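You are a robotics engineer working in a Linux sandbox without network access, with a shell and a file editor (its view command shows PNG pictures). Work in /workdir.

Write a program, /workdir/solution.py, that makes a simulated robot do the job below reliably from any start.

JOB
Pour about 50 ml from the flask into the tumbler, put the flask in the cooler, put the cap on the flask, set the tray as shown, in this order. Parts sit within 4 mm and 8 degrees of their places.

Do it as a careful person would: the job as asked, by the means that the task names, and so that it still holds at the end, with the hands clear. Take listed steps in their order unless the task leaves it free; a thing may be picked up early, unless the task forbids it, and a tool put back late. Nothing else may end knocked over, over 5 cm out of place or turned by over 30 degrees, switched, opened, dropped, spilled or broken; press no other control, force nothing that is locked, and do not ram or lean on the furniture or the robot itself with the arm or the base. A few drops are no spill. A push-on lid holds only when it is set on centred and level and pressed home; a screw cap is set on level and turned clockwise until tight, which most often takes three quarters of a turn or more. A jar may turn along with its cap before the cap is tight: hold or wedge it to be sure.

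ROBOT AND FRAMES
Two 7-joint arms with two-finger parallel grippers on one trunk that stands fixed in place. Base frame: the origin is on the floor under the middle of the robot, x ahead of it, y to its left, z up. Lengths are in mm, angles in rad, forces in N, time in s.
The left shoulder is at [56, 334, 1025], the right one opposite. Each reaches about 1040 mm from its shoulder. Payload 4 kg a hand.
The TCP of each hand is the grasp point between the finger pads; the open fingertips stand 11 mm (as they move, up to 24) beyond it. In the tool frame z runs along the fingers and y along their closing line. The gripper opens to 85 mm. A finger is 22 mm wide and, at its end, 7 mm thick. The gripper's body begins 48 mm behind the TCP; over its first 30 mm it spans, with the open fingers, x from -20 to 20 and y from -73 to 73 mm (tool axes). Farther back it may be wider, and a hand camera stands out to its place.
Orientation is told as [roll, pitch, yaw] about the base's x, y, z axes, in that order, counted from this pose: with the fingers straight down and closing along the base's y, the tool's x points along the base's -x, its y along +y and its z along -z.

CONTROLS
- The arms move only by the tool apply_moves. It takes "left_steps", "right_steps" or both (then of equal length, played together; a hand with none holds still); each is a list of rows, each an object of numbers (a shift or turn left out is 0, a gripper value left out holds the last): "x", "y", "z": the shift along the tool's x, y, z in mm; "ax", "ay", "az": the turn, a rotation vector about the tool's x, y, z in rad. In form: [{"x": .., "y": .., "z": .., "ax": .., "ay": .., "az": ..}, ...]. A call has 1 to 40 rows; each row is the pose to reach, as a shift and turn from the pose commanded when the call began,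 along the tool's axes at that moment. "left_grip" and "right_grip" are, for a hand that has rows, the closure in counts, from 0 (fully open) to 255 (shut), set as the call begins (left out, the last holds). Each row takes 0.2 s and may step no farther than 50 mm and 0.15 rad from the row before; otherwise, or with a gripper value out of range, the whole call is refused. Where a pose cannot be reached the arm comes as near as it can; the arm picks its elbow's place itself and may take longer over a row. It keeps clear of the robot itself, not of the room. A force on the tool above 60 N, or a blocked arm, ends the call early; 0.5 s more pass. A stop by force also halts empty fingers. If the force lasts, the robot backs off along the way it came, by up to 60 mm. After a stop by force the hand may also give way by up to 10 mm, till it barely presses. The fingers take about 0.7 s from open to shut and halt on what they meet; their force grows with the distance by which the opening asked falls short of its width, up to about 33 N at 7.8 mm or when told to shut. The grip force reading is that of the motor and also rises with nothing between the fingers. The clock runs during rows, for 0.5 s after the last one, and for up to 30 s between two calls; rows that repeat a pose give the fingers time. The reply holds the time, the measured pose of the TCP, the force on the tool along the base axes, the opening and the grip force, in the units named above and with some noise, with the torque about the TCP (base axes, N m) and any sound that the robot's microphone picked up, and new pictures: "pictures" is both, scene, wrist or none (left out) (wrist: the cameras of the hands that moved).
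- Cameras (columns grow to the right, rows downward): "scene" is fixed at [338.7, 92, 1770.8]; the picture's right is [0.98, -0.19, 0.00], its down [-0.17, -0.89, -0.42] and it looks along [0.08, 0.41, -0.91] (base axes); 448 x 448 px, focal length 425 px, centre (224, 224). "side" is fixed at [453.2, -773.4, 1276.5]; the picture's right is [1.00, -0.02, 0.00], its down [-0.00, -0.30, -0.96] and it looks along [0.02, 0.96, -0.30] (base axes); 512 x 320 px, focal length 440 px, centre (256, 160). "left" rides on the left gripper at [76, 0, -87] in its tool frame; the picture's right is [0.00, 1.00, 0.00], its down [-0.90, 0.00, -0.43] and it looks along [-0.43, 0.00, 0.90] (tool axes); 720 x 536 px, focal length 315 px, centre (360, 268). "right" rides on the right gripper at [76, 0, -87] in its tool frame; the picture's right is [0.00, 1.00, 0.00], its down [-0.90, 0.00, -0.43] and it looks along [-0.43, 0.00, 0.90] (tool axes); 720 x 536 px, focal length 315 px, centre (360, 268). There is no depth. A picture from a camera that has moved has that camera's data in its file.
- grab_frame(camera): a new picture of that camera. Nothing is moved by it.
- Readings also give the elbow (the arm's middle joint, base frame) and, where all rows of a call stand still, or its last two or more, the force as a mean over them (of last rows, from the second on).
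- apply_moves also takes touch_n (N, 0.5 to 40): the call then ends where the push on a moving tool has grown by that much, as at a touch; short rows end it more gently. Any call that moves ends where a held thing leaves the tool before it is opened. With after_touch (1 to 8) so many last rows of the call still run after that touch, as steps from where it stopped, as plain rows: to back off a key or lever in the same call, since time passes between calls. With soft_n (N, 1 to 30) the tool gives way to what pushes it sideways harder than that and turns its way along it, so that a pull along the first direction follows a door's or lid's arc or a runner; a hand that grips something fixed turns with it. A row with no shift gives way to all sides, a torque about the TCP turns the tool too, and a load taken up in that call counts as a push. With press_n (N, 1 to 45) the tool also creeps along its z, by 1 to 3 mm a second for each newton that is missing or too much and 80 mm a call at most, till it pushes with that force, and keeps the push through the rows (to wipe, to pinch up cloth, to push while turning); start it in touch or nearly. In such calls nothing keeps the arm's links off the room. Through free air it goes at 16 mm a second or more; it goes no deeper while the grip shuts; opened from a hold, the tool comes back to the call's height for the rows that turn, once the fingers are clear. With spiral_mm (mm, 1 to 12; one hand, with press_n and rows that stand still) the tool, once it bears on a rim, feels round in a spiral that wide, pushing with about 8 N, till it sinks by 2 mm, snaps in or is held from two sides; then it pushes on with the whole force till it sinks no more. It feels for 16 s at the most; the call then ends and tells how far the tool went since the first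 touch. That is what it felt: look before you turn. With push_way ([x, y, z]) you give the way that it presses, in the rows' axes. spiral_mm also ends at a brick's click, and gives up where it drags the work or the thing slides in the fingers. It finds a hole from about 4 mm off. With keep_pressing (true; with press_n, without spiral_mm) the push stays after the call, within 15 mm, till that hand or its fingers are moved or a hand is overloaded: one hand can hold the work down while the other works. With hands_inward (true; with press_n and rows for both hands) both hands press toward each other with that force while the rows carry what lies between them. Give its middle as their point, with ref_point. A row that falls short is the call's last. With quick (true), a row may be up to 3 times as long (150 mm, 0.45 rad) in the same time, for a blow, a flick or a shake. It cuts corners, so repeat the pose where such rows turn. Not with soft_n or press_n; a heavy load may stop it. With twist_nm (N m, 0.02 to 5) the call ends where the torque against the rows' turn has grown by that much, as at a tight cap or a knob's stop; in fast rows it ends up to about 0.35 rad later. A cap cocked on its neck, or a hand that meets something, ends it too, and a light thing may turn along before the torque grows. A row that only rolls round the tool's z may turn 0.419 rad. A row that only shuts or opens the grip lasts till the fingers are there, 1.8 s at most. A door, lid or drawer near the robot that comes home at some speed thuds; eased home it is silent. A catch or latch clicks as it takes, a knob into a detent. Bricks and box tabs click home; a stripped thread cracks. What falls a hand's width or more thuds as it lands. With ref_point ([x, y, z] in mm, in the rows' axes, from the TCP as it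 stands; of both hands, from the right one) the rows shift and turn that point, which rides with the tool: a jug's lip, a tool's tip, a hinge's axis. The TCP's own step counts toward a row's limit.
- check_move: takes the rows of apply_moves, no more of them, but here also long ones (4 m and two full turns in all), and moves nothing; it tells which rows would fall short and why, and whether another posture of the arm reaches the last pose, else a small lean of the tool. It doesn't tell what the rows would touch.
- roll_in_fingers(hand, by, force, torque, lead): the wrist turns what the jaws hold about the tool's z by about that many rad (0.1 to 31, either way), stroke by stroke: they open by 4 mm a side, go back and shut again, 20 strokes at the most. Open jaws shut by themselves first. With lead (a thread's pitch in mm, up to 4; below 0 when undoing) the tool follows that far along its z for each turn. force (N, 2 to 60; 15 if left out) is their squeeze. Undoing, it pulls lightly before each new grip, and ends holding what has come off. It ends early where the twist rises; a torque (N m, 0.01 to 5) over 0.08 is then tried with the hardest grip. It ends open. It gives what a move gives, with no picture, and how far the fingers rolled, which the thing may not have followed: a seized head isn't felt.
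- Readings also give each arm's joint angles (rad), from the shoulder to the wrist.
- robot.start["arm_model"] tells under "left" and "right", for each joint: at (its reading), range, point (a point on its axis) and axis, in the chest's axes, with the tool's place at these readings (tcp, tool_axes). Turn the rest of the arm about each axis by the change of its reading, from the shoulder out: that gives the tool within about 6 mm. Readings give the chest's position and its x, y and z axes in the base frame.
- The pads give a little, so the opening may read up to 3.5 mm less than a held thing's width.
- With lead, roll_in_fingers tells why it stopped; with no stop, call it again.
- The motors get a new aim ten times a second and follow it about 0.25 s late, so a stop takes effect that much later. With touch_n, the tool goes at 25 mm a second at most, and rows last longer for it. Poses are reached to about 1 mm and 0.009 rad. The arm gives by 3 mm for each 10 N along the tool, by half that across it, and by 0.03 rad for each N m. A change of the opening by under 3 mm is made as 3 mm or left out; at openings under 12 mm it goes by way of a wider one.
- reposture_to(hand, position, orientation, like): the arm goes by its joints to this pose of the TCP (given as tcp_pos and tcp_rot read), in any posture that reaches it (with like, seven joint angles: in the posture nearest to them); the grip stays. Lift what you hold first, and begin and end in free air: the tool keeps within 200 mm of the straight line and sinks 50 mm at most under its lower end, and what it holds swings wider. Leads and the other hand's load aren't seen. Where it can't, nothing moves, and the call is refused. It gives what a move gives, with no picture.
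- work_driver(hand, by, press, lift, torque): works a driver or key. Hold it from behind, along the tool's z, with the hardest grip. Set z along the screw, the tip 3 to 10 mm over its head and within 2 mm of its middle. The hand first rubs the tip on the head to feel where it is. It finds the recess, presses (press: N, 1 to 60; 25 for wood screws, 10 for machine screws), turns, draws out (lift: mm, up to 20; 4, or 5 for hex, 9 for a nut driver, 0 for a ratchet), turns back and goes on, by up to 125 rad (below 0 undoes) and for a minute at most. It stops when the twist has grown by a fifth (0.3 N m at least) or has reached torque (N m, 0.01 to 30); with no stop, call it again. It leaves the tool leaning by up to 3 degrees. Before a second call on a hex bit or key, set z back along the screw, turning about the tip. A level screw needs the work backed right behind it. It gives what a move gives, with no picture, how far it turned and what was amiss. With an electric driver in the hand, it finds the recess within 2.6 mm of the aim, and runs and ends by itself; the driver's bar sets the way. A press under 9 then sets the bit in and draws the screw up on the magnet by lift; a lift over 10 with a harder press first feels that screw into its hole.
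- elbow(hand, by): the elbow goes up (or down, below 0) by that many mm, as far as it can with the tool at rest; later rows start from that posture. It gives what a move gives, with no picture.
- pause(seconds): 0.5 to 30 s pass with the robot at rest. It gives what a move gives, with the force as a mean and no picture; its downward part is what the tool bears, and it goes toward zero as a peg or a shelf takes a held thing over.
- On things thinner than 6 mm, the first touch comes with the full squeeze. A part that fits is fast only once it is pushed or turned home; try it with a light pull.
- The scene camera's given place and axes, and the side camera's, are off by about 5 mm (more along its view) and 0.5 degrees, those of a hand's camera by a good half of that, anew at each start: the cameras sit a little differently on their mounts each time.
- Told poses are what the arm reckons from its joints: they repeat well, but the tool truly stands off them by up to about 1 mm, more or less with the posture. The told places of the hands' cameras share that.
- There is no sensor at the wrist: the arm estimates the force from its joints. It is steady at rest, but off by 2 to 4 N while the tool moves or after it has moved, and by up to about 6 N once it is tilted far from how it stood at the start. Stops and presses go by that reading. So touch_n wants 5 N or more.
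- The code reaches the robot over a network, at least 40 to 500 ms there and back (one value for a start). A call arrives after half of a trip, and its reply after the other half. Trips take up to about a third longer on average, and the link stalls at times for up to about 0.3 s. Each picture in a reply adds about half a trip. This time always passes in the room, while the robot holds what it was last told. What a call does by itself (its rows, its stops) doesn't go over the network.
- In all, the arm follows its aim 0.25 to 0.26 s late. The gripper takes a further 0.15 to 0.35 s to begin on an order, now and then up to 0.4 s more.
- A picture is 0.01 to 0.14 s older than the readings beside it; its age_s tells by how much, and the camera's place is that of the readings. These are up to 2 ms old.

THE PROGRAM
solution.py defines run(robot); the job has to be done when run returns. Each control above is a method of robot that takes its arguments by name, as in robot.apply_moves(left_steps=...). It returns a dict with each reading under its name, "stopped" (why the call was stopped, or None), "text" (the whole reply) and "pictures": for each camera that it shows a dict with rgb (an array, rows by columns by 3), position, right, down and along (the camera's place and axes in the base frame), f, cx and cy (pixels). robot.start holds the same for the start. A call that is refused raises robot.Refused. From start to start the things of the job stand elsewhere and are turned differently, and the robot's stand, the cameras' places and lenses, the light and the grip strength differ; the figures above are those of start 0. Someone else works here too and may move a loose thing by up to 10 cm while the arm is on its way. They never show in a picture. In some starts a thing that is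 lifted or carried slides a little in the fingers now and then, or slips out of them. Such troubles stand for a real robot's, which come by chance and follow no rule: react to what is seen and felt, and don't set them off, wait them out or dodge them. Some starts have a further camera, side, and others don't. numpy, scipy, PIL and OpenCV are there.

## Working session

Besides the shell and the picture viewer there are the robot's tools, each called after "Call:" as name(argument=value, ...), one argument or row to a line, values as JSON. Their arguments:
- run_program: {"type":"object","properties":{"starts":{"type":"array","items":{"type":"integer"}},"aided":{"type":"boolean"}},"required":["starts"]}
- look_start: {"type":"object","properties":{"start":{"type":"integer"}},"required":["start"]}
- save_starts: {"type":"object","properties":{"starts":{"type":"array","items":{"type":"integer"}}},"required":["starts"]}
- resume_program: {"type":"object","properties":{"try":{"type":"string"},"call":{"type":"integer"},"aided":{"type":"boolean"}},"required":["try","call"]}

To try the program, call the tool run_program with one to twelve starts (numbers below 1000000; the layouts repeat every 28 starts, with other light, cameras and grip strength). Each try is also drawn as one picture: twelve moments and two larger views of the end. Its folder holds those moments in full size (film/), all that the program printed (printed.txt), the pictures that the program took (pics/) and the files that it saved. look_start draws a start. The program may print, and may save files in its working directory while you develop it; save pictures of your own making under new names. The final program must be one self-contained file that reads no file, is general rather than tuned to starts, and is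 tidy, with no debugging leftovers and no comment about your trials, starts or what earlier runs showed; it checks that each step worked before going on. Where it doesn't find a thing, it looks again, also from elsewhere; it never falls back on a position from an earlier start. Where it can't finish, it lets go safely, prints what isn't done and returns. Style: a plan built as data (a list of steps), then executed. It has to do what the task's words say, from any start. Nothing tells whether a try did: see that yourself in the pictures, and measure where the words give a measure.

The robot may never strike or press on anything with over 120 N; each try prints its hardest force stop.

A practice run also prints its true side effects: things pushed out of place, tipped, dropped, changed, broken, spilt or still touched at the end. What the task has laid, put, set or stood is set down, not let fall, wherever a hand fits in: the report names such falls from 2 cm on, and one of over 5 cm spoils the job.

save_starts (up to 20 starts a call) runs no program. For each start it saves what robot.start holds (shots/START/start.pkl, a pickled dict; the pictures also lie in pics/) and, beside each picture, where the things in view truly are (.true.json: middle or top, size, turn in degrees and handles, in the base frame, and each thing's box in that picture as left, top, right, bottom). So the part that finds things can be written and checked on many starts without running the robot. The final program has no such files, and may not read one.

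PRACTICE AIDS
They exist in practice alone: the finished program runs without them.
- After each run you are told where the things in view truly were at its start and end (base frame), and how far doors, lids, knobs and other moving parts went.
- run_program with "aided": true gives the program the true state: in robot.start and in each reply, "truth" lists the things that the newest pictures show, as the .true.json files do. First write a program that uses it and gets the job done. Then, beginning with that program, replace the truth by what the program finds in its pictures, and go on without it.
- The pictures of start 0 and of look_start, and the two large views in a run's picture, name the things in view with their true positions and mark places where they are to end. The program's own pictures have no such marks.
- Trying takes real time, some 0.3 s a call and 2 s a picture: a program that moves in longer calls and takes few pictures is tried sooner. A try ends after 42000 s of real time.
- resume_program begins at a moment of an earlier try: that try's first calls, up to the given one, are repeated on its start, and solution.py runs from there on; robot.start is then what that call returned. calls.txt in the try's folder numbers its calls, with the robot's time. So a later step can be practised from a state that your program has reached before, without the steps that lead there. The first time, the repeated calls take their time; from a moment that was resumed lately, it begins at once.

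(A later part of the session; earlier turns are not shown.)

View /workdir/tmp/v.png

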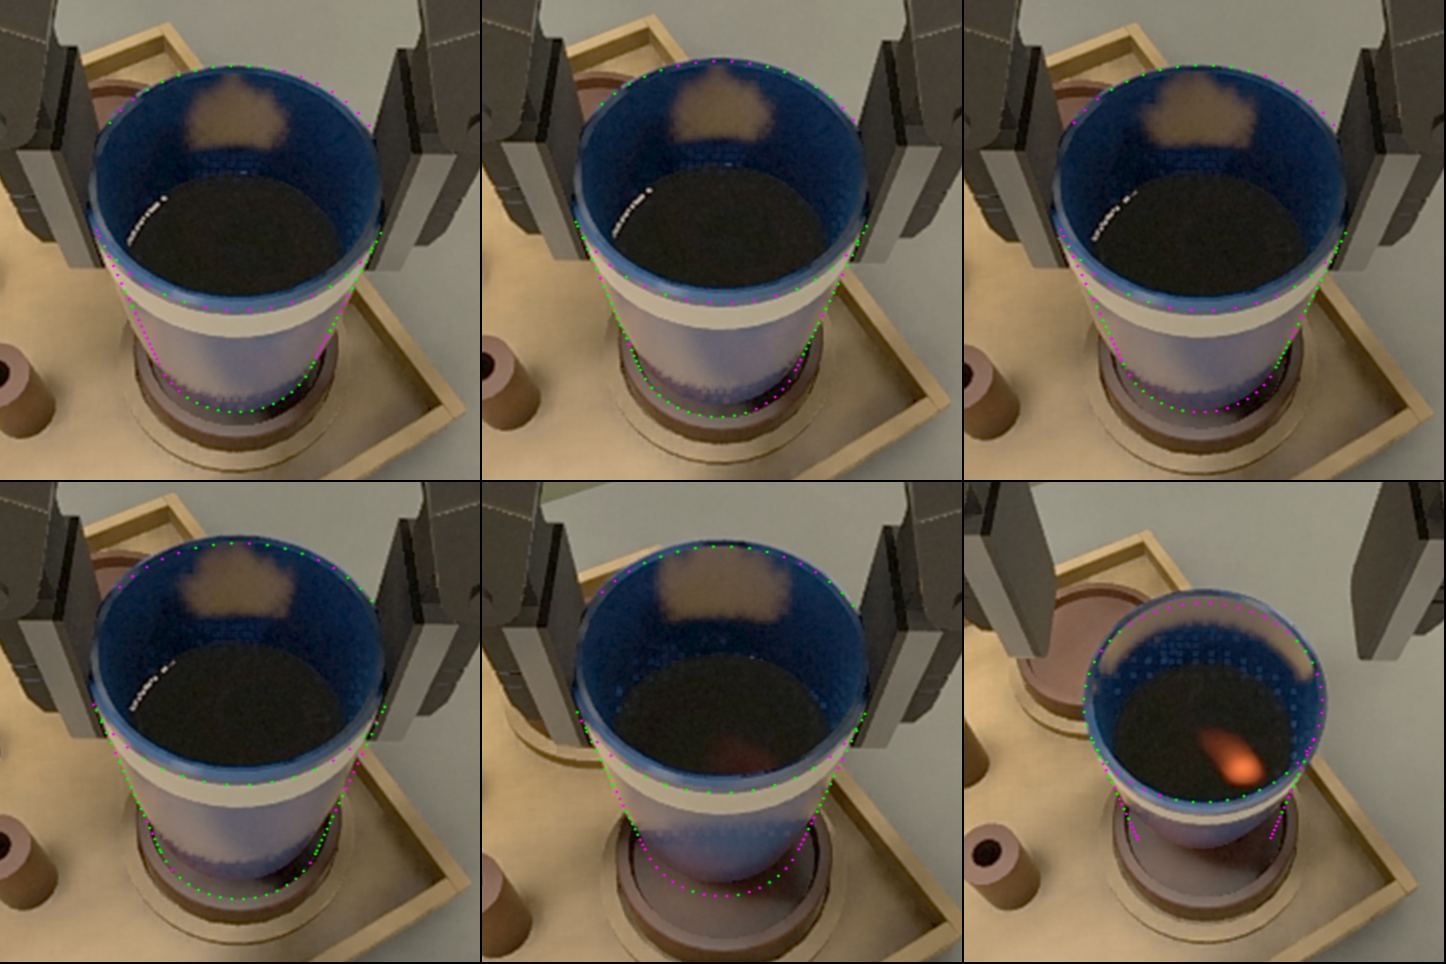

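```bash
cd /workdir && wc -l src/*.py && cat src/a_geom.py src/b_shapes.py
```

```text
  246 src/a_geom.py
  106 src/b_shapes.py
  221 src/c_fit.py
  254 src/d_find.py
  300 src/e_motion.py
  264 src/f_scene.py
  372 src/g_job.py
  152 src/h_pour.py
   61 src/z_plan.py
 1976 total
import contextlib
import functools
import itertools
import operator
from typing import NamedTuple

import cv2
import numpy as np
from scipy.spatial.transform import Rotation

# ---------------------------------------------------------------- geometry

TABLE = 740.0
UP = np.array([0.0, 0.0, 1.0])
first = operator.itemgetter(0)


def unit(v):
    return v / (np.linalg.norm(v, axis=-1, keepdims=True) + 1e-12)


def wrap(angle):
    return (angle + np.pi) % (2 * np.pi) - np.pi


def frame(pos=(0, 0, 0), rot=(0, 0, 0)):
    """A 4 x 4 pose from a position and a rotation vector or matrix."""
    pose = np.eye(4)
    rot = np.asarray(rot, float)
    pose[:3, :3] = rot if rot.ndim == 2 else cv2.Rodrigues(rot)[0]
    pose[:3, 3] = pos
    return pose


def upright(x, y, z, yaw=0.0):
    return frame((x, y, z), (0, 0, yaw))


def inverse(pose):
    return np.linalg.inv(pose)


def apply(pose, points):
    return np.asarray(points, float) @ pose[:3, :3].T + pose[:3, 3]


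def unapply(pose, points):
    return (np.asarray(points, float) - pose[:3, 3]) @ pose[:3, :3]


def shifted(pose, by):
    return frame(by) @ pose


def raised(pose, height):
    return shifted(pose, UP * height)


def turned(pose, rotvec, pivot):
    return frame(pivot, rotvec) @ frame(-np.asarray(pivot)) @ pose


def rotvec_of(matrix):
    return Rotation.from_matrix(matrix[:3, :3]).as_rotvec()


def yaw_of(pose):
    return np.arctan2(pose[1, 0], pose[0, 0])


def tilt_of(pose):
    return np.arccos(np.clip(pose[2, 2], -1, 1))


def gap(a, b):
    return np.linalg.norm(a[:3, 3] - b[:3, 3])


class Prism:
    """A rounded rectangle (half sides `half`, corner radius `r`) drawn out from z0 to z1.

    With no sides it is a cylinder or cone, with no radius a box, with a `wall` hollow.
    `edges` names the lines that show in a picture: t top, i inner top, f inner foot,
    b bottom, s sides. In capitals they show only where a dark wall meets a bright level face.
    d is the rim of a dark top. They show only to an eye that is off the axis by an angle within `seen`.
    """

    def __init__(self, z0, z1, r=0.0, r_top=None, half=(0, 0), wall=None, at=(0, 0), rot=(0, 0, 0),
                 lift=0.0, edges="tbs", clear=False, seen=(0, 4)):
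        self.z0, self.z1, self.r = z0, z1, r
        self.slope = 0.0 if r_top is None else (r_top - r) / (z1 - z0)
        self.half = np.array(half, float)
        self.wall, self.edges, self.clear, self.seen = wall, edges, clear, seen
        self.pose = frame((*at, lift), rot)
        self.middle = apply(self.pose, (0, 0, (z0 + z1) / 2))
        self.reach = np.hypot(np.hypot(*half) + max(r, r_top or 0), (z1 - z0) / 2)
        self.core, self.normal = self._contour()

    def _contour(self):
        core, normal = [], []
        signs = np.array([(1, 1), (-1, 1), (-1, -1), (1, -1), (1, 1)])
        for k in range(4):
            a, b = signs[k] * self.half, signs[k + 1] * self.half
            count = int(np.ceil(self.r ** 0.5 * 2.5))
            for t in (np.arange(count) + 0.5) / max(count, 1):
                core.append(a)
                normal.append((k + t) * np.pi / 2)
            count = int(np.linalg.norm(b - a) ** 0.7 * 0.9)
            for t in (np.arange(count) + 0.5) / max(count, 1):
                core.append(a + t * (b - a))
                normal.append((k + 1) * np.pi / 2)
        normal = np.array(normal)
        return np.c_[core, np.zeros(len(core))], np.c_[np.cos(normal), np.sin(normal), 0 * normal]

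    def radius(self, z):
        return self.r + self.slope * (z - self.z0)

    def ring(self, z, inset=0.0):
        return self.core + self.normal * (self.radius(z) - inset) + UP * z

    def outside(self, p):
        qx, qy = np.abs(p[..., 0]) - self.half[0], np.abs(p[..., 1]) - self.half[1]
        flat = np.hypot(np.maximum(qx, 0), np.maximum(qy, 0)) + np.minimum(np.maximum(qx, qy), 0)
        return flat - self.radius(np.clip(p[..., 2], self.z0, self.z1))

    def distance(self, points):
        """Signed distance of points (in the owner's frame) from the solid."""
        p = unapply(self.pose, points)
        side = self.outside(p)
        if self.wall:
            side = np.maximum(side, -side - self.wall)
        end = np.maximum(self.z0 - p[..., 2], p[..., 2] - self.z1)
        return np.hypot(np.maximum(side, 0), np.maximum(end, 0)) + np.minimum(np.maximum(side, end), 0)

    def hides(self, points, eye, margin):
        """Which points the solid, grown by margin, hides from the eye."""
        p = unapply(self.pose, points)
        d = unapply(self.pose, eye) - p
        dz = np.where(np.abs(d[:, 2]) < 1e-6, 1e-6, d[:, 2])
        ta, tb = (self.z0 - margin - p[:, 2]) / dz, (self.z1 + margin - p[:, 2]) / dz
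        t0, t1 = np.maximum(np.minimum(ta, tb), 0), np.minimum(np.maximum(ta, tb), 1)
        flat = np.hypot(d[:, 0], d[:, 1]) + 1e-9
        nearest = -(p[:, 0] * d[:, 0] + p[:, 1] * d[:, 1]) / flat ** 2
        span = (np.hypot(*self.half) + margin + 1) / flat
        lo, hi = np.clip(nearest - span, t0, t1), np.clip(nearest + span, t0, t1)
        t = np.c_[t0, t1, lo[:, None] + (hi - lo)[:, None] * np.linspace(0, 1, 9 if self.half.any() else 3)]
        side = self.outside(p[:, None] + t[..., None] * d[:, None])
        hit = (t1 > t0) & (side.min(1) < margin)
        return hit & (side.max(1) > -self.wall - margin) if self.wall else hit

    def lines(self, eye):
        """Rows of (point, tangent, way to the brighter side or 0) on the lines seen from the eye."""
        eye = unapply(self.pose, eye)
        if not self.seen[0] <= np.arctan2(np.hypot(*eye[:2]), eye[2] - self.z1) <= self.seen[1]:
            return np.zeros((0, 9))
        along = np.cross(UP, self.normal)
        out = []
        for code in self.edges.replace("s", ""):
            inner, top = code in "iIfF", code in "tTiId"
            p = self.ring(self.z1 if top else self.z0, self.wall if inner else 0)
            outward = -self.normal if inner else self.normal
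            facing = ((outward - UP * self.slope) * unit(eye - p)).sum(1)
            if code.isupper():
                keep, bright = facing > 0.12, -outward if top else outward
            else:
                open_end = eye[2] > self.z1 if top else eye[2] < self.z0
                keep, bright = (facing > 0) | open_end | self.clear, outward * (code == "d")
            out.append(np.c_[p, along, bright][keep])
        if "s" in self.edges:
            count = max(2, int((self.z1 - self.z0) ** 0.7))
            z = self.z0 + (np.arange(count) + 0.5) / count * (self.z1 - self.z0)
            for corner in {(sx * self.half[0], sy * self.half[1]) for sx in (1, -1) for sy in (1, -1)}:
                d = eye[:2] - corner
                cosine = self.radius(eye[2]) / np.linalg.norm(d)
                for sign in (1, -1) if abs(cosine) < 0.98 else ():
                    angle = np.arctan2(d[1], d[0]) + sign * np.arccos(cosine)
                    n = np.array([np.cos(angle), np.sin(angle), 0])
                    if (n[:2] * corner >= 0).all():
                        p = np.array([*corner, 0]) + n * self.radius(z)[:, None] + UP * z[:, None]
                        out.append(np.c_[p, 0 * p + unit(UP + n * self.slope), 0 * p])
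        rows = np.vstack(out + [np.zeros((0, 9))])
        rot = self.pose[:3, :3].T
        return np.c_[apply(self.pose, rows[:, :3]), rows[:, 3:6] @ rot, rows[:, 6:] @ rot]

    def skin(self, spacing):
        """Points spread over the outer wall."""
        ring = np.arange(0, len(self.core), max(1, int(spacing / 3)))
        heights = np.linspace(self.z0, self.z1, int((self.z1 - self.z0) / spacing) + 2)
        return apply(self.pose, np.vstack([self.ring(z)[ring] for z in heights]))


class Body:
    """A rigid thing made of prisms, where it is, and, if it is held, its width between the fingers."""

    def __init__(self, kind, parts, pose, span=0.0):
        self.kind, self.parts, self.pose, self.span = kind, parts, pose, span

    @property
    def pos(self):
        return self.pose[:3, 3]

    @property
    def height(self):
        return self.skin()[:, 2].max()

    @property
    def middle(self):
        return apply(self.pose, (0, 0, self.height / 2))

    def at(self, pose):
        return Body(self.kind, self.parts, pose)

    def distance(self, points, within=30.0):
        """Distance of each point from the body, capped at `within`."""
        p = unapply(self.pose, points)
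        out = np.full(p.shape[:-1], within)
        for part in self.parts:
            near = ((p - part.middle) ** 2).sum(-1) < (part.reach + within) ** 2
            if near.any():
                out[near] = np.minimum(out[near], part.distance(p[near]))
        return out

    def hides(self, points, eye, margin):
        p, eye = unapply(self.pose, points), unapply(self.pose, eye)
        ray = unit(p - eye)
        hidden = np.zeros(len(p), bool)
        for part in self.parts:
            to = part.middle - eye
            near = (to @ to - (ray @ to) ** 2 < (part.reach + 3) ** 2) & ~hidden
            if not part.clear and near.any():
                hidden[near] = part.hides(p[near], eye, margin)
        return hidden

    def lines(self, eye, others=()):
        """The body's lines in the base frame, without what it or the others hide."""
        local_eye = unapply(self.pose, eye)
        rows = np.vstack([part.lines(local_eye) for part in self.parts])
        rot = self.pose[:3, :3].T
        rows = np.c_[apply(self.pose, rows[:, :3]), rows[:, 3:6] @ rot, rows[:, 6:] @ rot]
        rows = rows[~self.hides(rows[:, :3], eye, -0.25)]
        for other in others:
            rows = rows[~other.hides(rows[:, :3], eye, 1.5)]
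        return rows

    def skin(self, spacing=9.0):
        return np.vstack([part.skin(spacing) for part in self.parts])


# ---------------------------------------------------------------- the things and the hand

FLOOR = 8.0
SEATS = {"near saucer": (-98.0, -41.0), "far saucer": (-98.0, 41.0), "pot": (100.0, -40.0),
         "picks": (115.0, 48.0), "cooler": (52.0, 40.0), "near tube": (-37.0, -24.0),
         "far tube": (-37.0, 24.0), "handle": (0.0, 0.0)}
LEG = 68.0


def tray_parts():
    parts = [Prism(0, FLOOR, half=(145, 90), edges=""),
             Prism(FLOOR, 17, half=(145, 90), wall=5, edges="tIF"),
             Prism(FLOOR, 40, half=(31, 31), wall=3, at=SEATS["cooler"], edges="t"),
             Prism(FLOOR, 20, 17.7, wall=3.4, at=SEATS["picks"], edges="TIFB")]
    parts += [Prism(FLOOR, 13, 34.4, wall=4.5, at=SEATS[seat], edges="TIFB")
              for seat in ("near saucer", "far saucer", "pot")]
    parts += [Prism(FLOOR, 36, 8.85, wall=4.95, at=SEATS[seat], edges="tisb") for seat in ("near tube", "far tube")]
    parts += [Prism(FLOOR, 26, 9.95, wall=4.5, at=(0, y), edges="ti") for y in (-LEG, LEG)]
    return parts


def rod(a, b, r=0.0, **shape):
    """A prism from a to b, which differ in y and z only."""
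    a, b = np.array(a, float), np.array(b, float)
    return Prism(0, np.linalg.norm(b - a), r, at=a[:2], lift=a[2],
                 rot=(np.arctan2(a[1] - b[1], b[2] - a[2]), 0, 0), **shape)


def handle_parts():
    parts = [rod((0, -42, 165), (0, 42, 165), 10.3)]
    for side in (1, -1):
        bend = [(0, side * (44 + 24 * np.cos(a)), 141 + 24 * np.sin(a)) for a in np.linspace(0, np.pi / 2, 5)]
        parts.append(Prism(0, 141, 4.7, at=(0, side * LEG), edges="sb"))
        parts += [rod(a, b, 4.7, edges="s") for a, b in zip(bend, bend[1:])]
    return parts


SHAPES = {
    "tray": tray_parts(),
    "neighbours": [Prism(0, 50, half=(150, 300), at=(-650, 0)), Prism(0, 140, half=(150, 300), at=(640, 0)),
                   Prism(0, 280, half=(150, 120), at=(640, 180)), Prism(0, 900, half=(800, 50), at=(0, 305))],
    "unexplored": [Prism(0, 185, half=(700, 400)), Prism(0, 280, half=(700, 150), at=(0, 340))]
    + [Prism(0, 280, half=(150, 150), at=(x, 200)) for x in (-610, 610)],
    "table": [Prism(-20, 0, 30, half=(430, 195), edges="t")],
    "leaflet": [rod((0, 0.5, 0.5), (0, 134, 264.5), half=(210, 0.5)),
                Prism(0, 240, half=(208, 32), at=(0, 160), edges=""), Prism(0, 120, half=(208, 32), at=(0, 96), edges="")],
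    "flask": [Prism(0, 90, 9, half=(16, 16), edges="", clear=True), Prism(90, 116, 27, 14, edges="", clear=True),
              Prism(116, 138, 14, edges="", clear=True), Prism(115, 116, 13.9, edges="d", clear=True, seen=(0, 0.25)),
              Prism(87, 88, 9, half=(16, 16), edges="t", clear=True, seen=(0, 0.25))],
    "juice": [Prism(-1, 0, 7.5, half=(16, 16), edges="d", clear=True)],
    "saucer": [Prism(0, 12, 28.7, edges="bs"), Prism(12, 15.6, 28.7, wall=3.3, edges="tI")],
    "cup": [Prism(0, 67.6, 22.6, 27, edges="tbs")],
    "tumbler": [Prism(0, 57, 22.6, 26.2, edges="", clear=True), Prism(57, 65.6, 26.5, wall=0.3, edges="tb", clear=True),
                Prism(65.6, 68, 26.7, edges="", clear=True)],
    "pot": [Prism(0, 36, 28.5, wall=3.1, edges="tisb")],
    "lid": [Prism(0, 6.5, 25, edges=""), Prism(6.5, 11.4, 28.6), Prism(11.4, 19, 5.8, edges="s"),
            Prism(19, 30, 8.6, edges="ts")],
    "picks": [Prism(0, 39.3, 13.5, edges="tsb"), Prism(39.3, 58, 8, edges="")],
    "cap": [Prism(0, 16.5, 18.4, wall=2.7, edges="tbsf"), Prism(14, 16.5, 18.4, edges="")],
    "stirrer": [Prism(0, 88, 3.25, edges="sb"), Prism(88, 106.4, 6.1)],
    "handle": handle_parts(),
    "bar": [Prism(-42, 42, 10.3)],
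    "block": [Prism(0, 32, half=(38, 85))],
}
FLASK_RIMS = [Prism(0, 90.5, 12.5, half=(12.5, 12.5)), Prism(0, 118.5, 14), Prism(0, 138.3, 14)]


def make(kind, pose):
    return Body(kind, SHAPES[kind], pose)


def filled_flask(pose, level):
    """The glass hardly shows: the flask is known by its neck from above, and else by the top of its juice."""
    juice = Prism(level - 1, level, 7.5, half=(16, 16), edges="d", clear=True, seen=(0.25, 4))
    return Body("flask", SHAPES["flask"] + [juice], pose)


def fingertip(opening):
    """How far the fingertips stand beyond the TCP."""
    return 11 + 57 * (np.sqrt(1 - (opening / 114 - 0.1045) ** 2) - 0.767)


@functools.cache
def hand_parts(opening):
    """The gripper as its own camera sees it, in the tool frame."""
    tip, y = fingertip(opening), opening / 2
    parts = [Prism(-100, -47, half=(9, 22), edges=""), Prism(-100, -68, half=(15, 42), edges="")]
    for side in (1, -1):
        parts += [Prism(tip - 37.5, tip, half=(11, 3.5), at=(0, side * (y + 3.5))),
                  Prism(tip - 38, tip - 6, half=(9, 3.5), at=(0, side * (y + 10.5)), edges=""),
                  Prism(tip - 51, tip - 36, half=(14, 14), at=(0, side * (y + 16)), edges=""),
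                  rod((0, side * (y + 24), tip - 44), (0, side * (54 + y * 0.27), -70 - y * 0.45), half=(14, 7), edges=""),
                  rod((0, side * (y + 7), tip - 40), (0, side * 13, -84), half=(19.5, 7), edges="")]
    return parts


@functools.cache
def hand_skin(opening):
    """Points on the gripper, its camera and the wrist, in the tool frame."""
    gripper = [part.skin(7.0) for part in hand_parts(opening)]
    rear = [Prism(-119, -82, half=(14, 19), at=(-41, 0)), Prism(-113, -81, half=(17, 13), at=(84, 0)),
            Prism(-125, -105, half=(17, 6), at=(52, 0)), Prism(-166, -138, half=(22, 46), at=(58, 0)),
            Prism(-230, -100, 39), Prism(-355, -230, 50)]
    return np.vstack(gripper + [part.skin(14.0) for part in rear])
```

```bash
cd /workdir && cat src/c_fit.py
```

```text
# ---------------------------------------------------------------- fitting shapes to pictures

CLOUD = np.vstack([np.zeros(6), np.random.default_rng(0).uniform(-1, 1, (1500, 6))])


def tool_pose(reading, hand):
    rot = Rotation.from_euler("xyz", reading[hand + "_tcp_rot"]).as_matrix() @ np.diag([-1.0, 1.0, -1.0])
    return frame(reading[hand + "_tcp_pos"], rot)


class Camera:
    """What is learnt about a camera: the error of its mount, and the table's colour in its pictures."""

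    def __init__(self):
        self.mount, self.grey = np.eye(4), None


class View:
    """A picture with its camera's place, and the hand that stands in it."""

    def __init__(self, picture, camera, hand=None):
        self.rgb = np.asarray(picture["rgb"])
        self.smooth = cv2.GaussianBlur(np.sqrt(self.rgb.astype(np.float32) / 255), (0, 0), 0.7)
        axes = np.array([picture[k] for k in ("right", "down", "along")], float).T
        self.told = frame(picture["position"], Rotation.from_matrix(axes).as_matrix())
        self.camera, self.hand = camera, hand
        self.f, self.centre = picture["f"], np.array([picture["cx"], picture["cy"]]) - 0.5

    def tones(self):
        """Lightness, red less green and green less blue, all as logarithms."""
        r, g, b = np.moveaxis(2 * np.log(self.smooth + 0.02), -1, 0)
        return np.dstack([(r + g + b) / 3, r - g, g - b])

    @property
    def pose(self):
        return self.told @ self.camera.mount

    @property
    def eye(self):
        return self.pose[:3, 3]

    def project(self, points):
        p = unapply(self.pose, points)
        return self.centre + self.f * p[..., :2] / np.maximum(p[..., 2:], 1e-3)

    def shows(self, pixels, border=3):
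        return ((pixels > border) & (pixels < np.array(self.rgb.shape[1::-1]) - 1 - border)).all(-1)

    def uncovered(self, bodies):
        """1 for the pixels that neither the hand nor these bodies cover."""
        mask = np.ones(self.rgb.shape[:2], np.uint8)
        for body in list(bodies) + ([self.hand] if self.hand else []):
            for part in body.parts:
                points = apply(body.pose, part.skin(20.0))
                pixels = self.project(points[unapply(self.pose, points)[:, 2] > 15])
                if len(pixels) > 2 and not part.clear:
                    cv2.fillConvexPoly(mask, cv2.convexHull(pixels.astype(np.int32)), 0)
        return np.pad(cv2.erode(mask, np.ones((5, 5)))[1:-1, 1:-1], 1).astype(np.float32)

    def sample(self, image, pixels):
        pixels = pixels.astype(np.float32)
        return cv2.remap(image, pixels[..., 0], pixels[..., 1], cv2.INTER_LINEAR, borderMode=cv2.BORDER_REPLICATE)


class Trace:
    """A body's lines in one view, with the strength of the picture's edges across them."""

    STEP = 0.5

    def __init__(self, view, body, others, reach):
        rows = body.lines(view.eye, list(others) + ([view.hand] if view.hand else []))
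        rows = rows[view.shows(view.project(rows[:, :3]))]
        self.view, self.points = view, rows[:, :3]
        self.pixels = view.project(self.points)
        along = unit(view.project(self.points + rows[:, 3:6] * 0.1) - self.pixels)
        self.normal = along[:, ::-1] * (1, -1)
        self.bright = np.sign(((view.project(self.points + rows[:, 6:] * 0.1) - self.pixels) * self.normal).sum(1))
        camera = view.pose
        p = unapply(camera, self.points)
        slope = np.c_[self.normal, -(self.normal * p[:, :2]).sum(1) / p[:, 2]] * view.f / p[:, 2:]
        self.push = slope @ camera[:3, :3].T
        self.scale = view.f / p[:, 2]
        count = int(np.ceil(reach / self.STEP)) + 2
        self.offsets = np.arange(-count, count + 1) * self.STEP
        self.strength = np.zeros((len(rows), len(self.offsets)))
        if len(rows):
            line = self.pixels[:, None] + self.offsets[:, None] * self.normal[:, None]
            profile = sum(view.sample(view.smooth, line + along[:, None] * k) for k in (-1, 0, 1)) / 3
            change = np.gradient(profile, self.STEP, axis=1)
            light = change.mean(-1)
            strength = np.sqrt(light ** 2 + 4 * change.var(-1))
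            self.strength = np.where(self.bright[:, None] * light < 0, 0, strength)

    def __len__(self):
        return len(self.points)

    def jacobian(self, pivot):
        """Pixels across each line for a shift of the body and for a turn about the pivot."""
        return np.c_[self.push, np.cross(self.points - pivot, self.push)]

    def match(self, spread):
        """Offset and weight of the likeliest edge across each point."""
        s = self.strength
        peak = (s[:, 1:-1] >= s[:, :-2]) & (s[:, 1:-1] > s[:, 2:])
        merit = peak * np.minimum(s[:, 1:-1], 0.04) * np.exp(-0.5 * (self.offsets[1:-1] / spread) ** 2)
        best = merit.argmax(1) + 1
        a, b, c = (s[np.arange(len(s)), best + k] for k in (-1, 0, 1))
        offset = self.offsets[best] + self.STEP * np.clip(0.5 * (a - c) / (a - 2 * b + c - 1e-9), -1, 1)
        return offset, (merit.max(1) > 0) * np.clip((b - 0.004) / 0.012, 0, 1)


def solve_step(jacobian, offset, weight, sigma, so_far, spread):
    """A robust least-squares step, with each value drawn back to 0 as by its sigma."""
    prior = 1 / np.maximum(sigma, 1e-7) ** 2
    step = np.zeros(len(sigma))
    for _ in range(4):
        w = weight / (1 + ((offset - jacobian @ step) / (0.5 * spread)) ** 2) ** 2
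        normal = (jacobian.T * w) @ jacobian + np.diag(prior)
        step = np.linalg.solve(normal, jacobian.T @ (w * offset) - prior * so_far)
    return step, normal


def support(traces):
    """The share of the traced points that have an edge close by."""
    found = 0.0
    for trace in traces:
        offset, weight = trace.match(1.5)
        found += (weight * np.exp(-0.5 * (offset / 0.9) ** 2)).sum()
    return found / (sum(map(len, traces)) + 8)


def fit(body, views, sigma, others=(), axes=np.eye(3), pivot=None, reach=4.0):
    """Move a body onto the edges in the views; gives it and its support.

    sigma tells how far it may shift along and turn about the axes (through the pivot).
    """
    pivot = body.pos if pivot is None else pivot
    sigma, total = np.array(sigma, float), np.zeros(6)
    free = sigma > 0
    basis = np.kron(np.eye(2), axes)[:, free]
    start = body.pose
    scales = [view.f / np.linalg.norm(view.eye - body.pos) for view in views]
    for spread in (None, 2.0, 1.5, 1.0, 1.0, 0.8):
        traces = [Trace(view, body, others, 1.5 * reach * scale if spread is None else 4)
                  for view, scale in zip(views, scales)]
        traces = [trace for trace in traces if len(trace) > 3]
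        if not traces:
            return body, 0.0
        jacobians = [trace.jacobian(pivot + axes @ total[:3]) @ basis for trace in traces]
        if spread is None:
            total[free] = best_guess(traces, jacobians, sigma[free], reach)
        else:
            offset, weight = np.hstack([trace.match(spread) for trace in traces])
            total[free] += solve_step(np.vstack(jacobians), offset, weight, sigma[free], total[free], spread)[0]
        body = body.at(shifted(turned(start, axes @ total[3:], pivot), axes @ total[:3]))
    return body, support([Trace(trace.view, body, others, 3) for trace in traces])


def best_guess(traces, jacobians, sigma, reach):
    """The step, out of a cloud of steps, that puts the lines on the strongest edges."""
    lever = np.sqrt((np.vstack(jacobians) ** 2).mean(0)) / np.mean([trace.scale.mean() for trace in traces])
    span = np.minimum(2 * sigma, reach / np.maximum(1.5 * lever, 1e-6))
    steps = CLOUD[:, :len(sigma)] * span
    merit = -0.01 * ((steps / sigma) ** 2).sum(1) * sum(map(len, traces))
    for trace, jacobian in zip(traces, jacobians):
        s = np.clip(trace.strength / 0.03, 0, 1)
        s = cv2.GaussianBlur(s.astype(np.float32), (0, 1), 1.5)
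        every = max(1, len(trace) // 150)
        index = np.clip(np.rint((steps @ jacobian[::every].T - trace.offsets[0]) / trace.STEP), 0, s.shape[1] - 1)
        merit += every * s[np.arange(0, len(s), every), index.astype(int)].sum(1)
    return steps[merit.argmax()]


def track_flask(flask, view, axes, pinch):
    """The held flask, moved between the pads if its faint rims then lie clearly better on the picture's edges."""
    rims = [apply(flask.pose, rim.ring(rim.z1)) for rim in FLASK_RIMS]
    points = np.vstack(rims)
    tx, ty = np.vstack([unit(np.roll(pixels, 1, 0) - np.roll(pixels, -1, 0)) for pixels in map(view.project, rims)]).T
    grey = cv2.GaussianBlur(view.smooth.mean(-1), (0, 0), 1.0)
    slopes = [cv2.Sobel(grey, cv2.CV_32F, dx, 1 - dx, scale=1 / 8) for dx in (1, 0)]
    shifts = np.mgrid[-6:6.1:0.4, -0.6:0.7:0.4, -14:4.3:0.7].reshape(3, -1).T
    choices = []
    for tilt in np.arange(-14, 15) * 0.01:
        turn = turned(np.eye(4), axes[:, 1] * tilt, pinch)
        pixels = view.project(apply(turn, points) + (shifts @ axes.T)[:, None])
        dx, dy = (view.sample(slope, pixels) for slope in slopes)
        merit = np.clip((np.abs(dx * ty - dy * tx) - np.abs(dx * tx + dy * ty)) / 0.006, 0, 1).mean(1)
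        merit -= 0.006 * np.abs(shifts[:, 0]) + 0.002 * np.abs(shifts[:, 2]) + 0.25 * abs(tilt)
        choices.append((merit.max(), shifted(turn @ flask.pose, axes @ shifts[merit.argmax()])))
        if tilt == 0:
            choices.append((merit[np.abs(shifts).max(1) < 2.2].max() + 0.06, flask.pose))
    return flask.at(max(choices, key=first)[1])


def calibrate(tray, views):
    """Fit the tray and the mounts of the cameras together; gives the tray and its support."""
    cameras = list(dict.fromkeys(view.camera for view in views))
    sigma = np.r_[4, 4, 0.01, 0.001, 0.001, 0.03, [3, 3, 3, 0.006, 0.006, 0.006] * len(cameras),
                  [0.3, 0.3, 0.3, 0.0005, 0.0005, 0.0005] * len(views)]
    total = np.zeros(len(sigma))
    for spread in (7, 6, 5, 4, 3, 2, 1.5, 1, 1):
        jacobians, matches = [], []
        for i, view in enumerate(views):
            trace = Trace(view, tray, (), 2 * spread)
            jacobian = np.zeros((len(trace), len(sigma) // 6, 6))
            own = 1 + cameras.index(view.camera)
            jacobian[:, 0] = trace.jacobian(tray.pos)
            jacobian[:, own] = -trace.jacobian(view.eye) @ np.kron(np.eye(2), view.pose[:3, :3])
            jacobian[:, 1 + len(cameras) + i] = jacobian[:, own]
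            jacobians.append(jacobian.reshape(-1, len(sigma)))
            matches.append(trace.match(spread))
        step = solve_step(np.vstack(jacobians), *np.hstack(matches), sigma, total, spread)[0]
        total += step
        steps = step.reshape(-1, 2, 3)
        tray = tray.at(shifted(turned(tray.pose, steps[0, 1], tray.pos), steps[0, 0]))
        for pose, change in zip([camera.mount for camera in cameras] + [view.told for view in views], steps[1:]):
            pose[:] = pose @ frame(*change)
    return tray, support([Trace(view, tray, (), 3) for view in views])
```

```bash
cd /workdir && cat src/g_job.py
```

```text
# ---------------------------------------------------------------- handling the things

class Put(NamedTuple):
    """A thing goes to `at` on the tray, on an earlier step's thing or on the table, past a rim that high, with that much play.

    One that stands `proud` of its place when set in is then pressed home.
    """
    name: str
    kind: str
    on: str
    at: tuple
    rim: float
    play: float
    proud: float = 0.0

    @property
    def approach(self):
        """How high above its place the thing arrives; on the way to the table it clears whatever is low."""
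        return 85.0 if self.on == "table" else self.rim + SLIDE + 6


class Grip(NamedTuple):
    """How a kind of thing is held: its width, and how high above its foot the fingertips are.

    One that lies on its side is held by one of its pinches, each a height and a width.
    The hand arrives higher by `hover` where a taller thing stands in the same block.
    """
    width: float
    tip: float
    pinches: tuple = ()
    leans: tuple = (0.0, 0.2, 0.35, 0.5, 0.7, 0.9, 1.1)
    rolls: tuple = (0.0,)
    faces: int = 0
    hover: float = 0.0


GRIPS = {"flask": Grip(50.0, 56.5, (), (0.785, 0.65, 0.92), faces=4), "cap": Grip(36.8, 4.0, ((11, 36.8),)),
         "saucer": Grip(57.4, 7.0, ((12, 57.4),)), "cup": Grip(53.5, 48.0), "tumbler": Grip(53.2, 48.0),
         "pot": Grip(57.0, 14.0, ((26, 57.0),)), "lid": Grip(17.2, 15.0, ((25, 17.2), (10, 57.2))),
         "picks": Grip(27.0, 20.0, ((30, 27.0),)), "stirrer": Grip(12.2, 87.0, ((97, 12.2), (72, 6.5), (55, 6.5)), hover=65.0),
         "handle": Grip(20.6, 154.0, ((165, 20.6),), (0.0, 0.2, 0.35), (-0.3, 0.3), 2)}
# Where a thing is tried while it lands on its seat's rim, in units of the seat's play.
PROBES = [side * radius * np.array([np.cos(a), np.sin(a), 0])
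          for radius, count in ((0, 1), (1.1, 3), (0, 1), (2.2, 4), (3.4, 1), (0, 1))
          for a in np.arange(count) * np.pi / count for side in (1, -1)]
# How far a held thing may have slid down unseen.
SLIDE = 15.0


def headroom(body):
    """How far the hand has to back off from its grasp to be clear of the thing."""
    return body.height - GRIPS[body.kind].tip + 14


def fits(held, opening):
    """Whether shut fingers stand as far apart as they do on that thing."""
    return abs(opening - held.span + 1.5) < min(4, held.span / 2)


def headings(kind, pose):
    faces = GRIPS[kind].faces
    return yaw_of(pose) + np.pi / 2 + np.arange(faces or 24) * 2 * np.pi / (faces or 24)


def grasp_pose(kind, pose, heading, lean, roll):
    grip, base = GRIPS[kind], pose @ upright(0, 0, 0, -yaw_of(pose))
    if kind == "handle":
        hand = base @ hand_pose((0, 0, 165), heading, 0.0, roll) @ frame(rot=(0, lean, 0))
        return hand @ frame((0, 0, 165 - grip.tip - fingertip(grip.width)))
    height = grip.tip + fingertip(grip.width) * np.cos(lean) + 11 * np.sin(lean)
    return base @ hand_pose((0, 0, height), heading, lean)


def grasps(body):
    """Yield (cost, width, poses of the hand) for the ways to hold a thing: from its top, or across it as it lies."""
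    grip, tilt = GRIPS[body.kind], tilt_of(body.pose)
    for lean, roll in itertools.product(grip.leans, grip.rolls) if tilt < 1.0 else ():
        yield (1.2 * abs(lean - grip.leans[0]), grip.width,
               [grasp_pose(body.kind, body.pose, heading, lean, roll) for heading in headings(body.kind, body.pose)])
    axis = body.pose[:3, 1 if body.kind == "handle" else 2]
    for (height, width), inset, lean, roll, side in itertools.product(
            grip.pinches if tilt > 0.3 else (), (9, 6, 3.5, 2.2), np.arange(-5, 6) * 0.17, (0, 0.2, -0.2), (1, -1)):
        hand = hand_pose(apply(body.pose, (0, 0, height)), np.arctan2(*(side * axis)[1::-1]), lean)
        hand = turned(hand, axis * roll, hand[:3, 3]) @ frame((np.sign(lean) * (11 - inset), 0, inset - fingertip(width)))
        yield (9 - inset) / 6 + abs(roll) + abs(width - grip.width) / 10, width, [hand]


def gripped(body, hand, width):
    """The body in the tool frame, once the pads have centred it and lie flat on it."""
    pose = inverse(hand) @ (upright(*body.pos, heading_of(hand)) if body.kind == "flask" else body.pose)
    pinch = apply(pose, (0, 0, GRIPS[body.kind].tip + 11))
    if body.kind == "handle":
        pose = turned(pose, np.cross(pose[:3, 1], unit(pose[:3, 1] * (1, 0, 1))), pinch)
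    return Body(body.kind, body.parts, shifted(pose, (0, -pinch[1], 0)), width)


def seating_pose(held, place, heading):
    """The hand's pose, about that way round, that stands the held thing upright on the place."""
    yaw = heading - heading_of(inverse(held.pose))
    faces = GRIPS[held.kind].faces
    if faces:
        yaw = yaw_of(place) + np.round((yaw - yaw_of(place)) * faces / (2 * np.pi)) * 2 * np.pi / faces
    return upright(*place[:3, 3], yaw) @ inverse(held.pose)


def hidden_share(points, pose, bodies):
    """How much of the points the bodies hide from the hand's camera."""
    return np.any([body.hides(points, apply(pose, CAMERA), 2.0) for body in bodies], axis=0).mean()


class Handler(Scene):
    """Picking up, setting down and pressing home."""

    def ranked(self, arm, options, points, obstacles, sights):
        """Yield the options, each a list of poses, as (cost, poses): those with least strain, crowding and hiding first."""
        waiting = sorted(((max(map(arm.strain, poses)) + 0.1 * abs(arm.twist(poses[0])), poses) for poses in options),
                         key=first)
        costed = []
        for effort, poses in [option for option in waiting if option[0] < np.inf] + [(99.0, None)]:
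            costed.sort(key=first)
            while costed and costed[0][0] <= effort:
                yield costed.pop(0)
            if poses:
                shaft = [raised(poses[0], height) for height in range(50, 180, 25)]
                cost = effort + crowding(poses + shaft, points, obstacles) if clearance(poses, points, ()) > 0.5 else np.inf
                if cost < np.inf:
                    costed.append((cost + 2 * sum(hidden_share(sights, pose, obstacles) for pose in poses[:2]), poses))

    def cheapest(self, *arguments):
        return next(self.ranked(*arguments), (np.inf, None))

    def plan_seating(self, arm, held, step, *without):
        place = self.place(step)
        poses = (seating_pose(held, place, heading) for heading in headings(held.kind, place))
        return self.cheapest(arm, [[raised(pose, step.rim + 5), pose, raised(pose, step.approach + 14)] for pose in poses],
                             arm.bulk(held.span + 8), self.obstacles(*without),
                             apply(raised(place, step.rim + 3), held.skin(20.0)))

    def plan_grasp(self, body, later_cost):
        """The arm, the width, the grasp and the pose above it that suit both the taking and what follows best, if any."""
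        rise, best = headroom(body) + GRIPS[body.kind].hover * stands(body), (np.inf, None)
        for (cost, width, poses), arm in itertools.product(sorted(grasps(body), key=first), self.workers):
            if cost < best[0]:
                taking, poses = self.cheapest(arm, [[pose, raised(pose, rise), raised(pose, rise / 2)] for pose in poses],
                                              arm.bulk(width + 12), self.obstacles(body), apply(body.pose, body.skin(20.0)))
                cost += taking
            if cost < best[0]:
                best = min(best, (cost + later_cost(arm, gripped(body, poses[0], width)), (arm, width, *poses[:2])),
                           key=first)
        return best[1]

    def check_hold(self, arm):
        if not fits(arm.held, arm.opening):
            raise Trouble(f"the {arm.held.kind} is not in the fingers")

    def watch(self, arm, over_tray=False):
        """A picture, and by it where the held thing sits in the fingers now: as it was taken, or slid and turned."""
        self.check_hold(arm)
        view = arm.view()
        hand = view.hand.pose
        body = arm.held.at(hand @ arm.held.pose)
        if over_tray:
            self.refit_tray(view, body)
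        pinch = apply(body.pose, (0, 0, min(GRIPS[body.kind].tip + 15, (GRIPS[body.kind].tip + body.height) / 2)))
        across = unit(np.cross(hand[:3, 1], body.pose[:3, 2]))
        axes = np.c_[across, np.cross(body.pose[:3, 2], across), body.pose[:3, 2]]
        if body.kind == "flask":
            body = track_flask(body, view, axes, pinch)
        else:
            sigma = arm.doubt * np.array([0.6, 0.4, 0.3, 0.006, 0.012, 0.006])
            steady, backing = fit(body.at(hand @ arm.taken), [view], sigma, (), axes, pinch, 2.0 * arm.doubt)
            slid, rival = fit(body, [view], (1.5, 0.5, 4, 0.012, 0.05, 0.012), (), axes, pinch, 9.0)
            body = slid if rival > max(0.35, backing + 0.12) else steady if backing > 0.3 else body
        arm.held.pose = inverse(hand) @ body.pose
        return view

    def take(self, kind, later_cost):
        """Pick up the loose thing of that kind that is nearest to the tray; gives the arm."""
        for attempt in range(5):
            body, least = self.nearest(kind), 0.38 - 0.05 * attempt
            plan = self.plan_grasp(body, functools.partial(later_cost, body))
            if not plan:
                raise Trouble(f"no hand can get at the {kind}")
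            (arm, width, grasp, above), planned = plan, body.pose
            self.go(arm, above, width + 12, [grasp])
            if not self.confirm(body, [arm.view()], 8.0, least):
                self.find_again(body)
            elif gap(planned, body.pose) < 4:
                grasp = body.pose @ inverse(planned) @ grasp
                arm.move(raised(grasp, above[2, 3] - grasp[2, 3]))
                if arm.move(grasp, 5.0, touch_n=8) and self.close_on(arm, body, width, least):
                    return arm
                arm.rise(above[2, 3] - arm.aim[2, 3])
                if not stands(body):
                    self.find_again(body)
        raise Trouble(f"the {kind} could not be grasped")

    def close_on(self, arm, body, width, least):
        """Grip the thing if it is still between the fingers, and lift it clear."""
        expected = body.pose
        if body.kind != "flask" and not (self.confirm(body, [arm.view()], least=least) and gap(expected, body.pose) < 3):
            return False
        held = gripped(body, arm.pose, width)
        arm.grip(0.0)
        if not fits(held, arm.opening):
            arm.grip(width + 12)
            return False
        self.loose.remove(body)
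        arm.held, arm.taken, arm.doubt = held, held.pose, 1.0 if stands(body) else 2.5
        self.source = body.pose if stands(body) else self.source
        low = clearance([raised(body.pose, 18)], body.skin(), self.things()) > 8
        arm.rise(18 if low else 45, 8.0)
        self.watch(arm)
        return True

    def place(self, step):
        base = {"tray": self.tray, "table": self.table, **self.seated}[step.on]
        return upright(*base.pos, yaw_of(base.pose)) @ upright(*step.at)

    def standing_off(self, arm, step):
        """How far the held thing's foot is above its place."""
        return apply(arm.pose, arm.held.pos)[2] - self.place(step)[2, 3]

    def seat(self, arm, step):
        """Lower the held thing into its seat; where it lands on the rim, look again and try a little aside."""
        poses = self.plan_seating(arm, arm.held, step)[1]
        if poses is None:
            raise Trouble(f"the {step.kind} cannot be brought to its place")
        heading = heading_of(poses[0])

        def over(height, probe=(0, 0, 0)):
            aside = apply(upright(0, 0, 0, heading), probe) * step.play
            return raised(seating_pose(arm.held, shifted(self.place(step), aside), heading), height)

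        self.go(arm, over(step.approach), then=[over(0)])
        self.watch(arm, step.on != "table")
        arm.move(over(self.standing_off(arm, step)), 5.0)
        if not arm.move(over(step.rim + 4), 3.0, touch_n=6):
            arm.rise(5, 5.0)
        highest = step.rim
        well_in = 0.7 * min(step.rim, 27) if step.rim > 10 and not step.proud else 0.0
        for probe in PROBES:
            self.watch(arm, step.on != "table")
            arm.move(over(self.standing_off(arm, step), probe), 5.0)
            arm.state["sounds"] = ""
            arm.move(over(-8.0, probe), 1.5, touch_n=6)
            height = self.standing_off(arm, step)
            if height > step.proud + 2 and not -4 < height - highest < 2:
                arm.move(over(-8.0, probe), 1.5, touch_n=11)
            self.watch(arm)
            height = self.standing_off(arm, step)
            highest = np.clip(height, highest, step.rim + 8)
            if height < max(highest - step.rim + min(step.proud + 3, (step.proud + step.rim) / 2), well_in):
                return
            arm.rise(max(highest - height, min(step.rim, SLIDE)) + 3, 5.0)
        raise Trouble(f"the {step.kind} does not go into its seat")

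    def release(self, arm):
        """Let go and rise clear; gives the thing as it was left."""
        held, arm.held = arm.held, None
        body = held.at(arm.pose @ held.pose)
        arm.grip(held.span + 8)
        away = UP if abs(arm.aim[2, 1]) < 0.5 else -arm.aim[:3, 2]
        arm.move(shifted(arm.aim, away * headroom(body)))
        return body.at(upright(*body.pos, yaw_of(body.pose)))

    def fetch(self, step):
        """The arm that holds the step's thing, after picking it up if need be."""
        return self.holder() or self.take(step.kind, lambda body, arm, held: self.plan_seating(arm, held, step, body)[0])

    def put(self, step):
        if step.name not in self.seated:
            arm = self.fetch(step)
            self.seat(arm, step)
            body = self.release(arm)
            self.seated[step.name] = body.at(upright(*self.place(step)[:3, 3] + UP * step.proud, yaw_of(body.pose)))
        body = self.seated[step.name]
        arm = min(self.workers, key=lambda arm: gap(arm.pose, body.pose))
        if not (self.press(arm, step) if step.proud else self.inspect(arm, step)):
            self.loose.append(self.seated.pop(step.name))
            raise Trouble(f"the {step.kind} does not sit in its place")

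    def inspect(self, arm, step):
        """Whether a picture, from where the hand is or else from another place, shows the step's thing in its place."""
        body = self.seated[step.name]
        for picture in (arm.view, lambda: self.look(body.middle, 260)):
            view = picture()
            self.refit_tray(view)
            if self.confirm(body, [view], least=0.3):
                return np.linalg.norm(body.middle - body.at(self.place(step)).middle) < max(3.5, 0.06 * body.height)
        return False

    def set_aside(self, kind, pose):
        """Stand a thing of that kind at a pose off the tray."""
        at = inverse(self.table.pose) @ pose
        step = Put("", kind, "table", (*at[:3, 3], yaw_of(at)), 27 if kind in ("stirrer", "handle") else 6, 0.8)
        arm = self.fetch(step)
        self.seat(arm, step)
        self.loose.append(self.release(arm))

    def free_spots(self, body):
        """(cost, pose) for the spots on the table where the body would stand clear of the other things."""
        spots = [self.table.pose @ upright(x, y, 0) for x in range(-400, 401, 25) for y in range(-175, 131, 25)]
        rooms = [clearance([raised(spot, 3)], body.skin(), self.things(body), 40, False) for spot in spots]
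        return [(1 - room / 40 + gap(spot, body.pose) / 1000, spot) for room, spot in zip(rooms, spots) if room > 15]

    def press(self, arm, step):
        """Press the thing down with the tips of the shut fingers, harder each time; tells whether it snapped home.

        A thing that is not met at its height lies askew or elsewhere, and is not pressed.
        """
        body = self.seated[step.name]
        top = apply(body.pose, (0, 0, body.height))
        for lean in (0.0, 0.15, 0.3, 0.45, 0.6):
            tip = frame((10 if lean else 0, 0, -fingertip(0)))
            options = [[hand_pose(top + UP * height, heading, lean) @ tip for height in (0, 12)]
                       for heading in heading_of(arm.pose) + np.arange(24) * np.pi / 12]
            cost, poses = self.cheapest(arm, options, arm.bulk(0), self.obstacles(body), top[None])
            if cost < 0.7 + lean:
                break
        if poses is None:
            raise Trouble(f"the {step.kind} cannot be pressed")
        arm.grip(0.0)
        self.go(arm, poses[1], then=poses[:1])
        met = not arm.move(raised(poses[0], -8), 2.0, touch_n=6) and arm.pose[2, 3] < poses[0][2, 3] + 2
        for force in (15, 25, 35, 45) if met else ():
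            arm.play([arm.aim] * 8, press_n=force, push_way=(-UP @ arm.aim[:3, :3]).tolist())
            if "snap" in arm.state["sounds"] or gap(arm.pose, poses[0]) > 9:
                break
        print('pressed', met, repr(arm.state['sounds']), round(arm.pose[2, 3] - poses[0][2, 3] + step.proud, 1))
        arm.rise(40, 10.0)
        arm.grip(60.0)
        home = "snap" in arm.state["sounds"]
        if home:
            body.pose[2, 3] = self.place(step)[2, 3]
        return home

    def empty_hand(self):
        """Stand a held thing back where it was, or else on a free spot; find one that has left the fingers."""
        arm = self.holder()
        free = [] if arm.held.kind in dict(IN_BLOCK) else sorted(self.free_spots(arm.held.at(self.source)), key=first)
        for spot in [self.source, self.source] + [spot for _, spot in free[:12:3]]:
            if not fits(arm.held, arm.opening):
                lost, arm.held = arm.held, None
                arm.grip(0.0)
                arm.rise(60)
                return self.find_fallen(lost.kind, arm.pose[:3, 3])
            with contextlib.suppress(Trouble):
                self.set_aside(arm.held.kind, spot)
            if not arm.held:
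                return None
        raise Trouble(f"the {arm.held.kind} cannot be stood down")

    def recover(self):
        """After a trouble: empty the hand, and see where everything is now."""
        if self.holder():
            self.empty_hand()
        self.review()

    def withdraw(self):
        """Stand down what is held, and take the empty hands away."""
            if self.holder():
                self.empty_hand()
        for arm in self.arms:
            if arm.held:
                print(f"The {arm.held.kind} stays in the {arm.name} hand: it could not be stood down safely.")
            elif gap(arm.pose, arm.home) > 20:
                    self.rest(arm)
```

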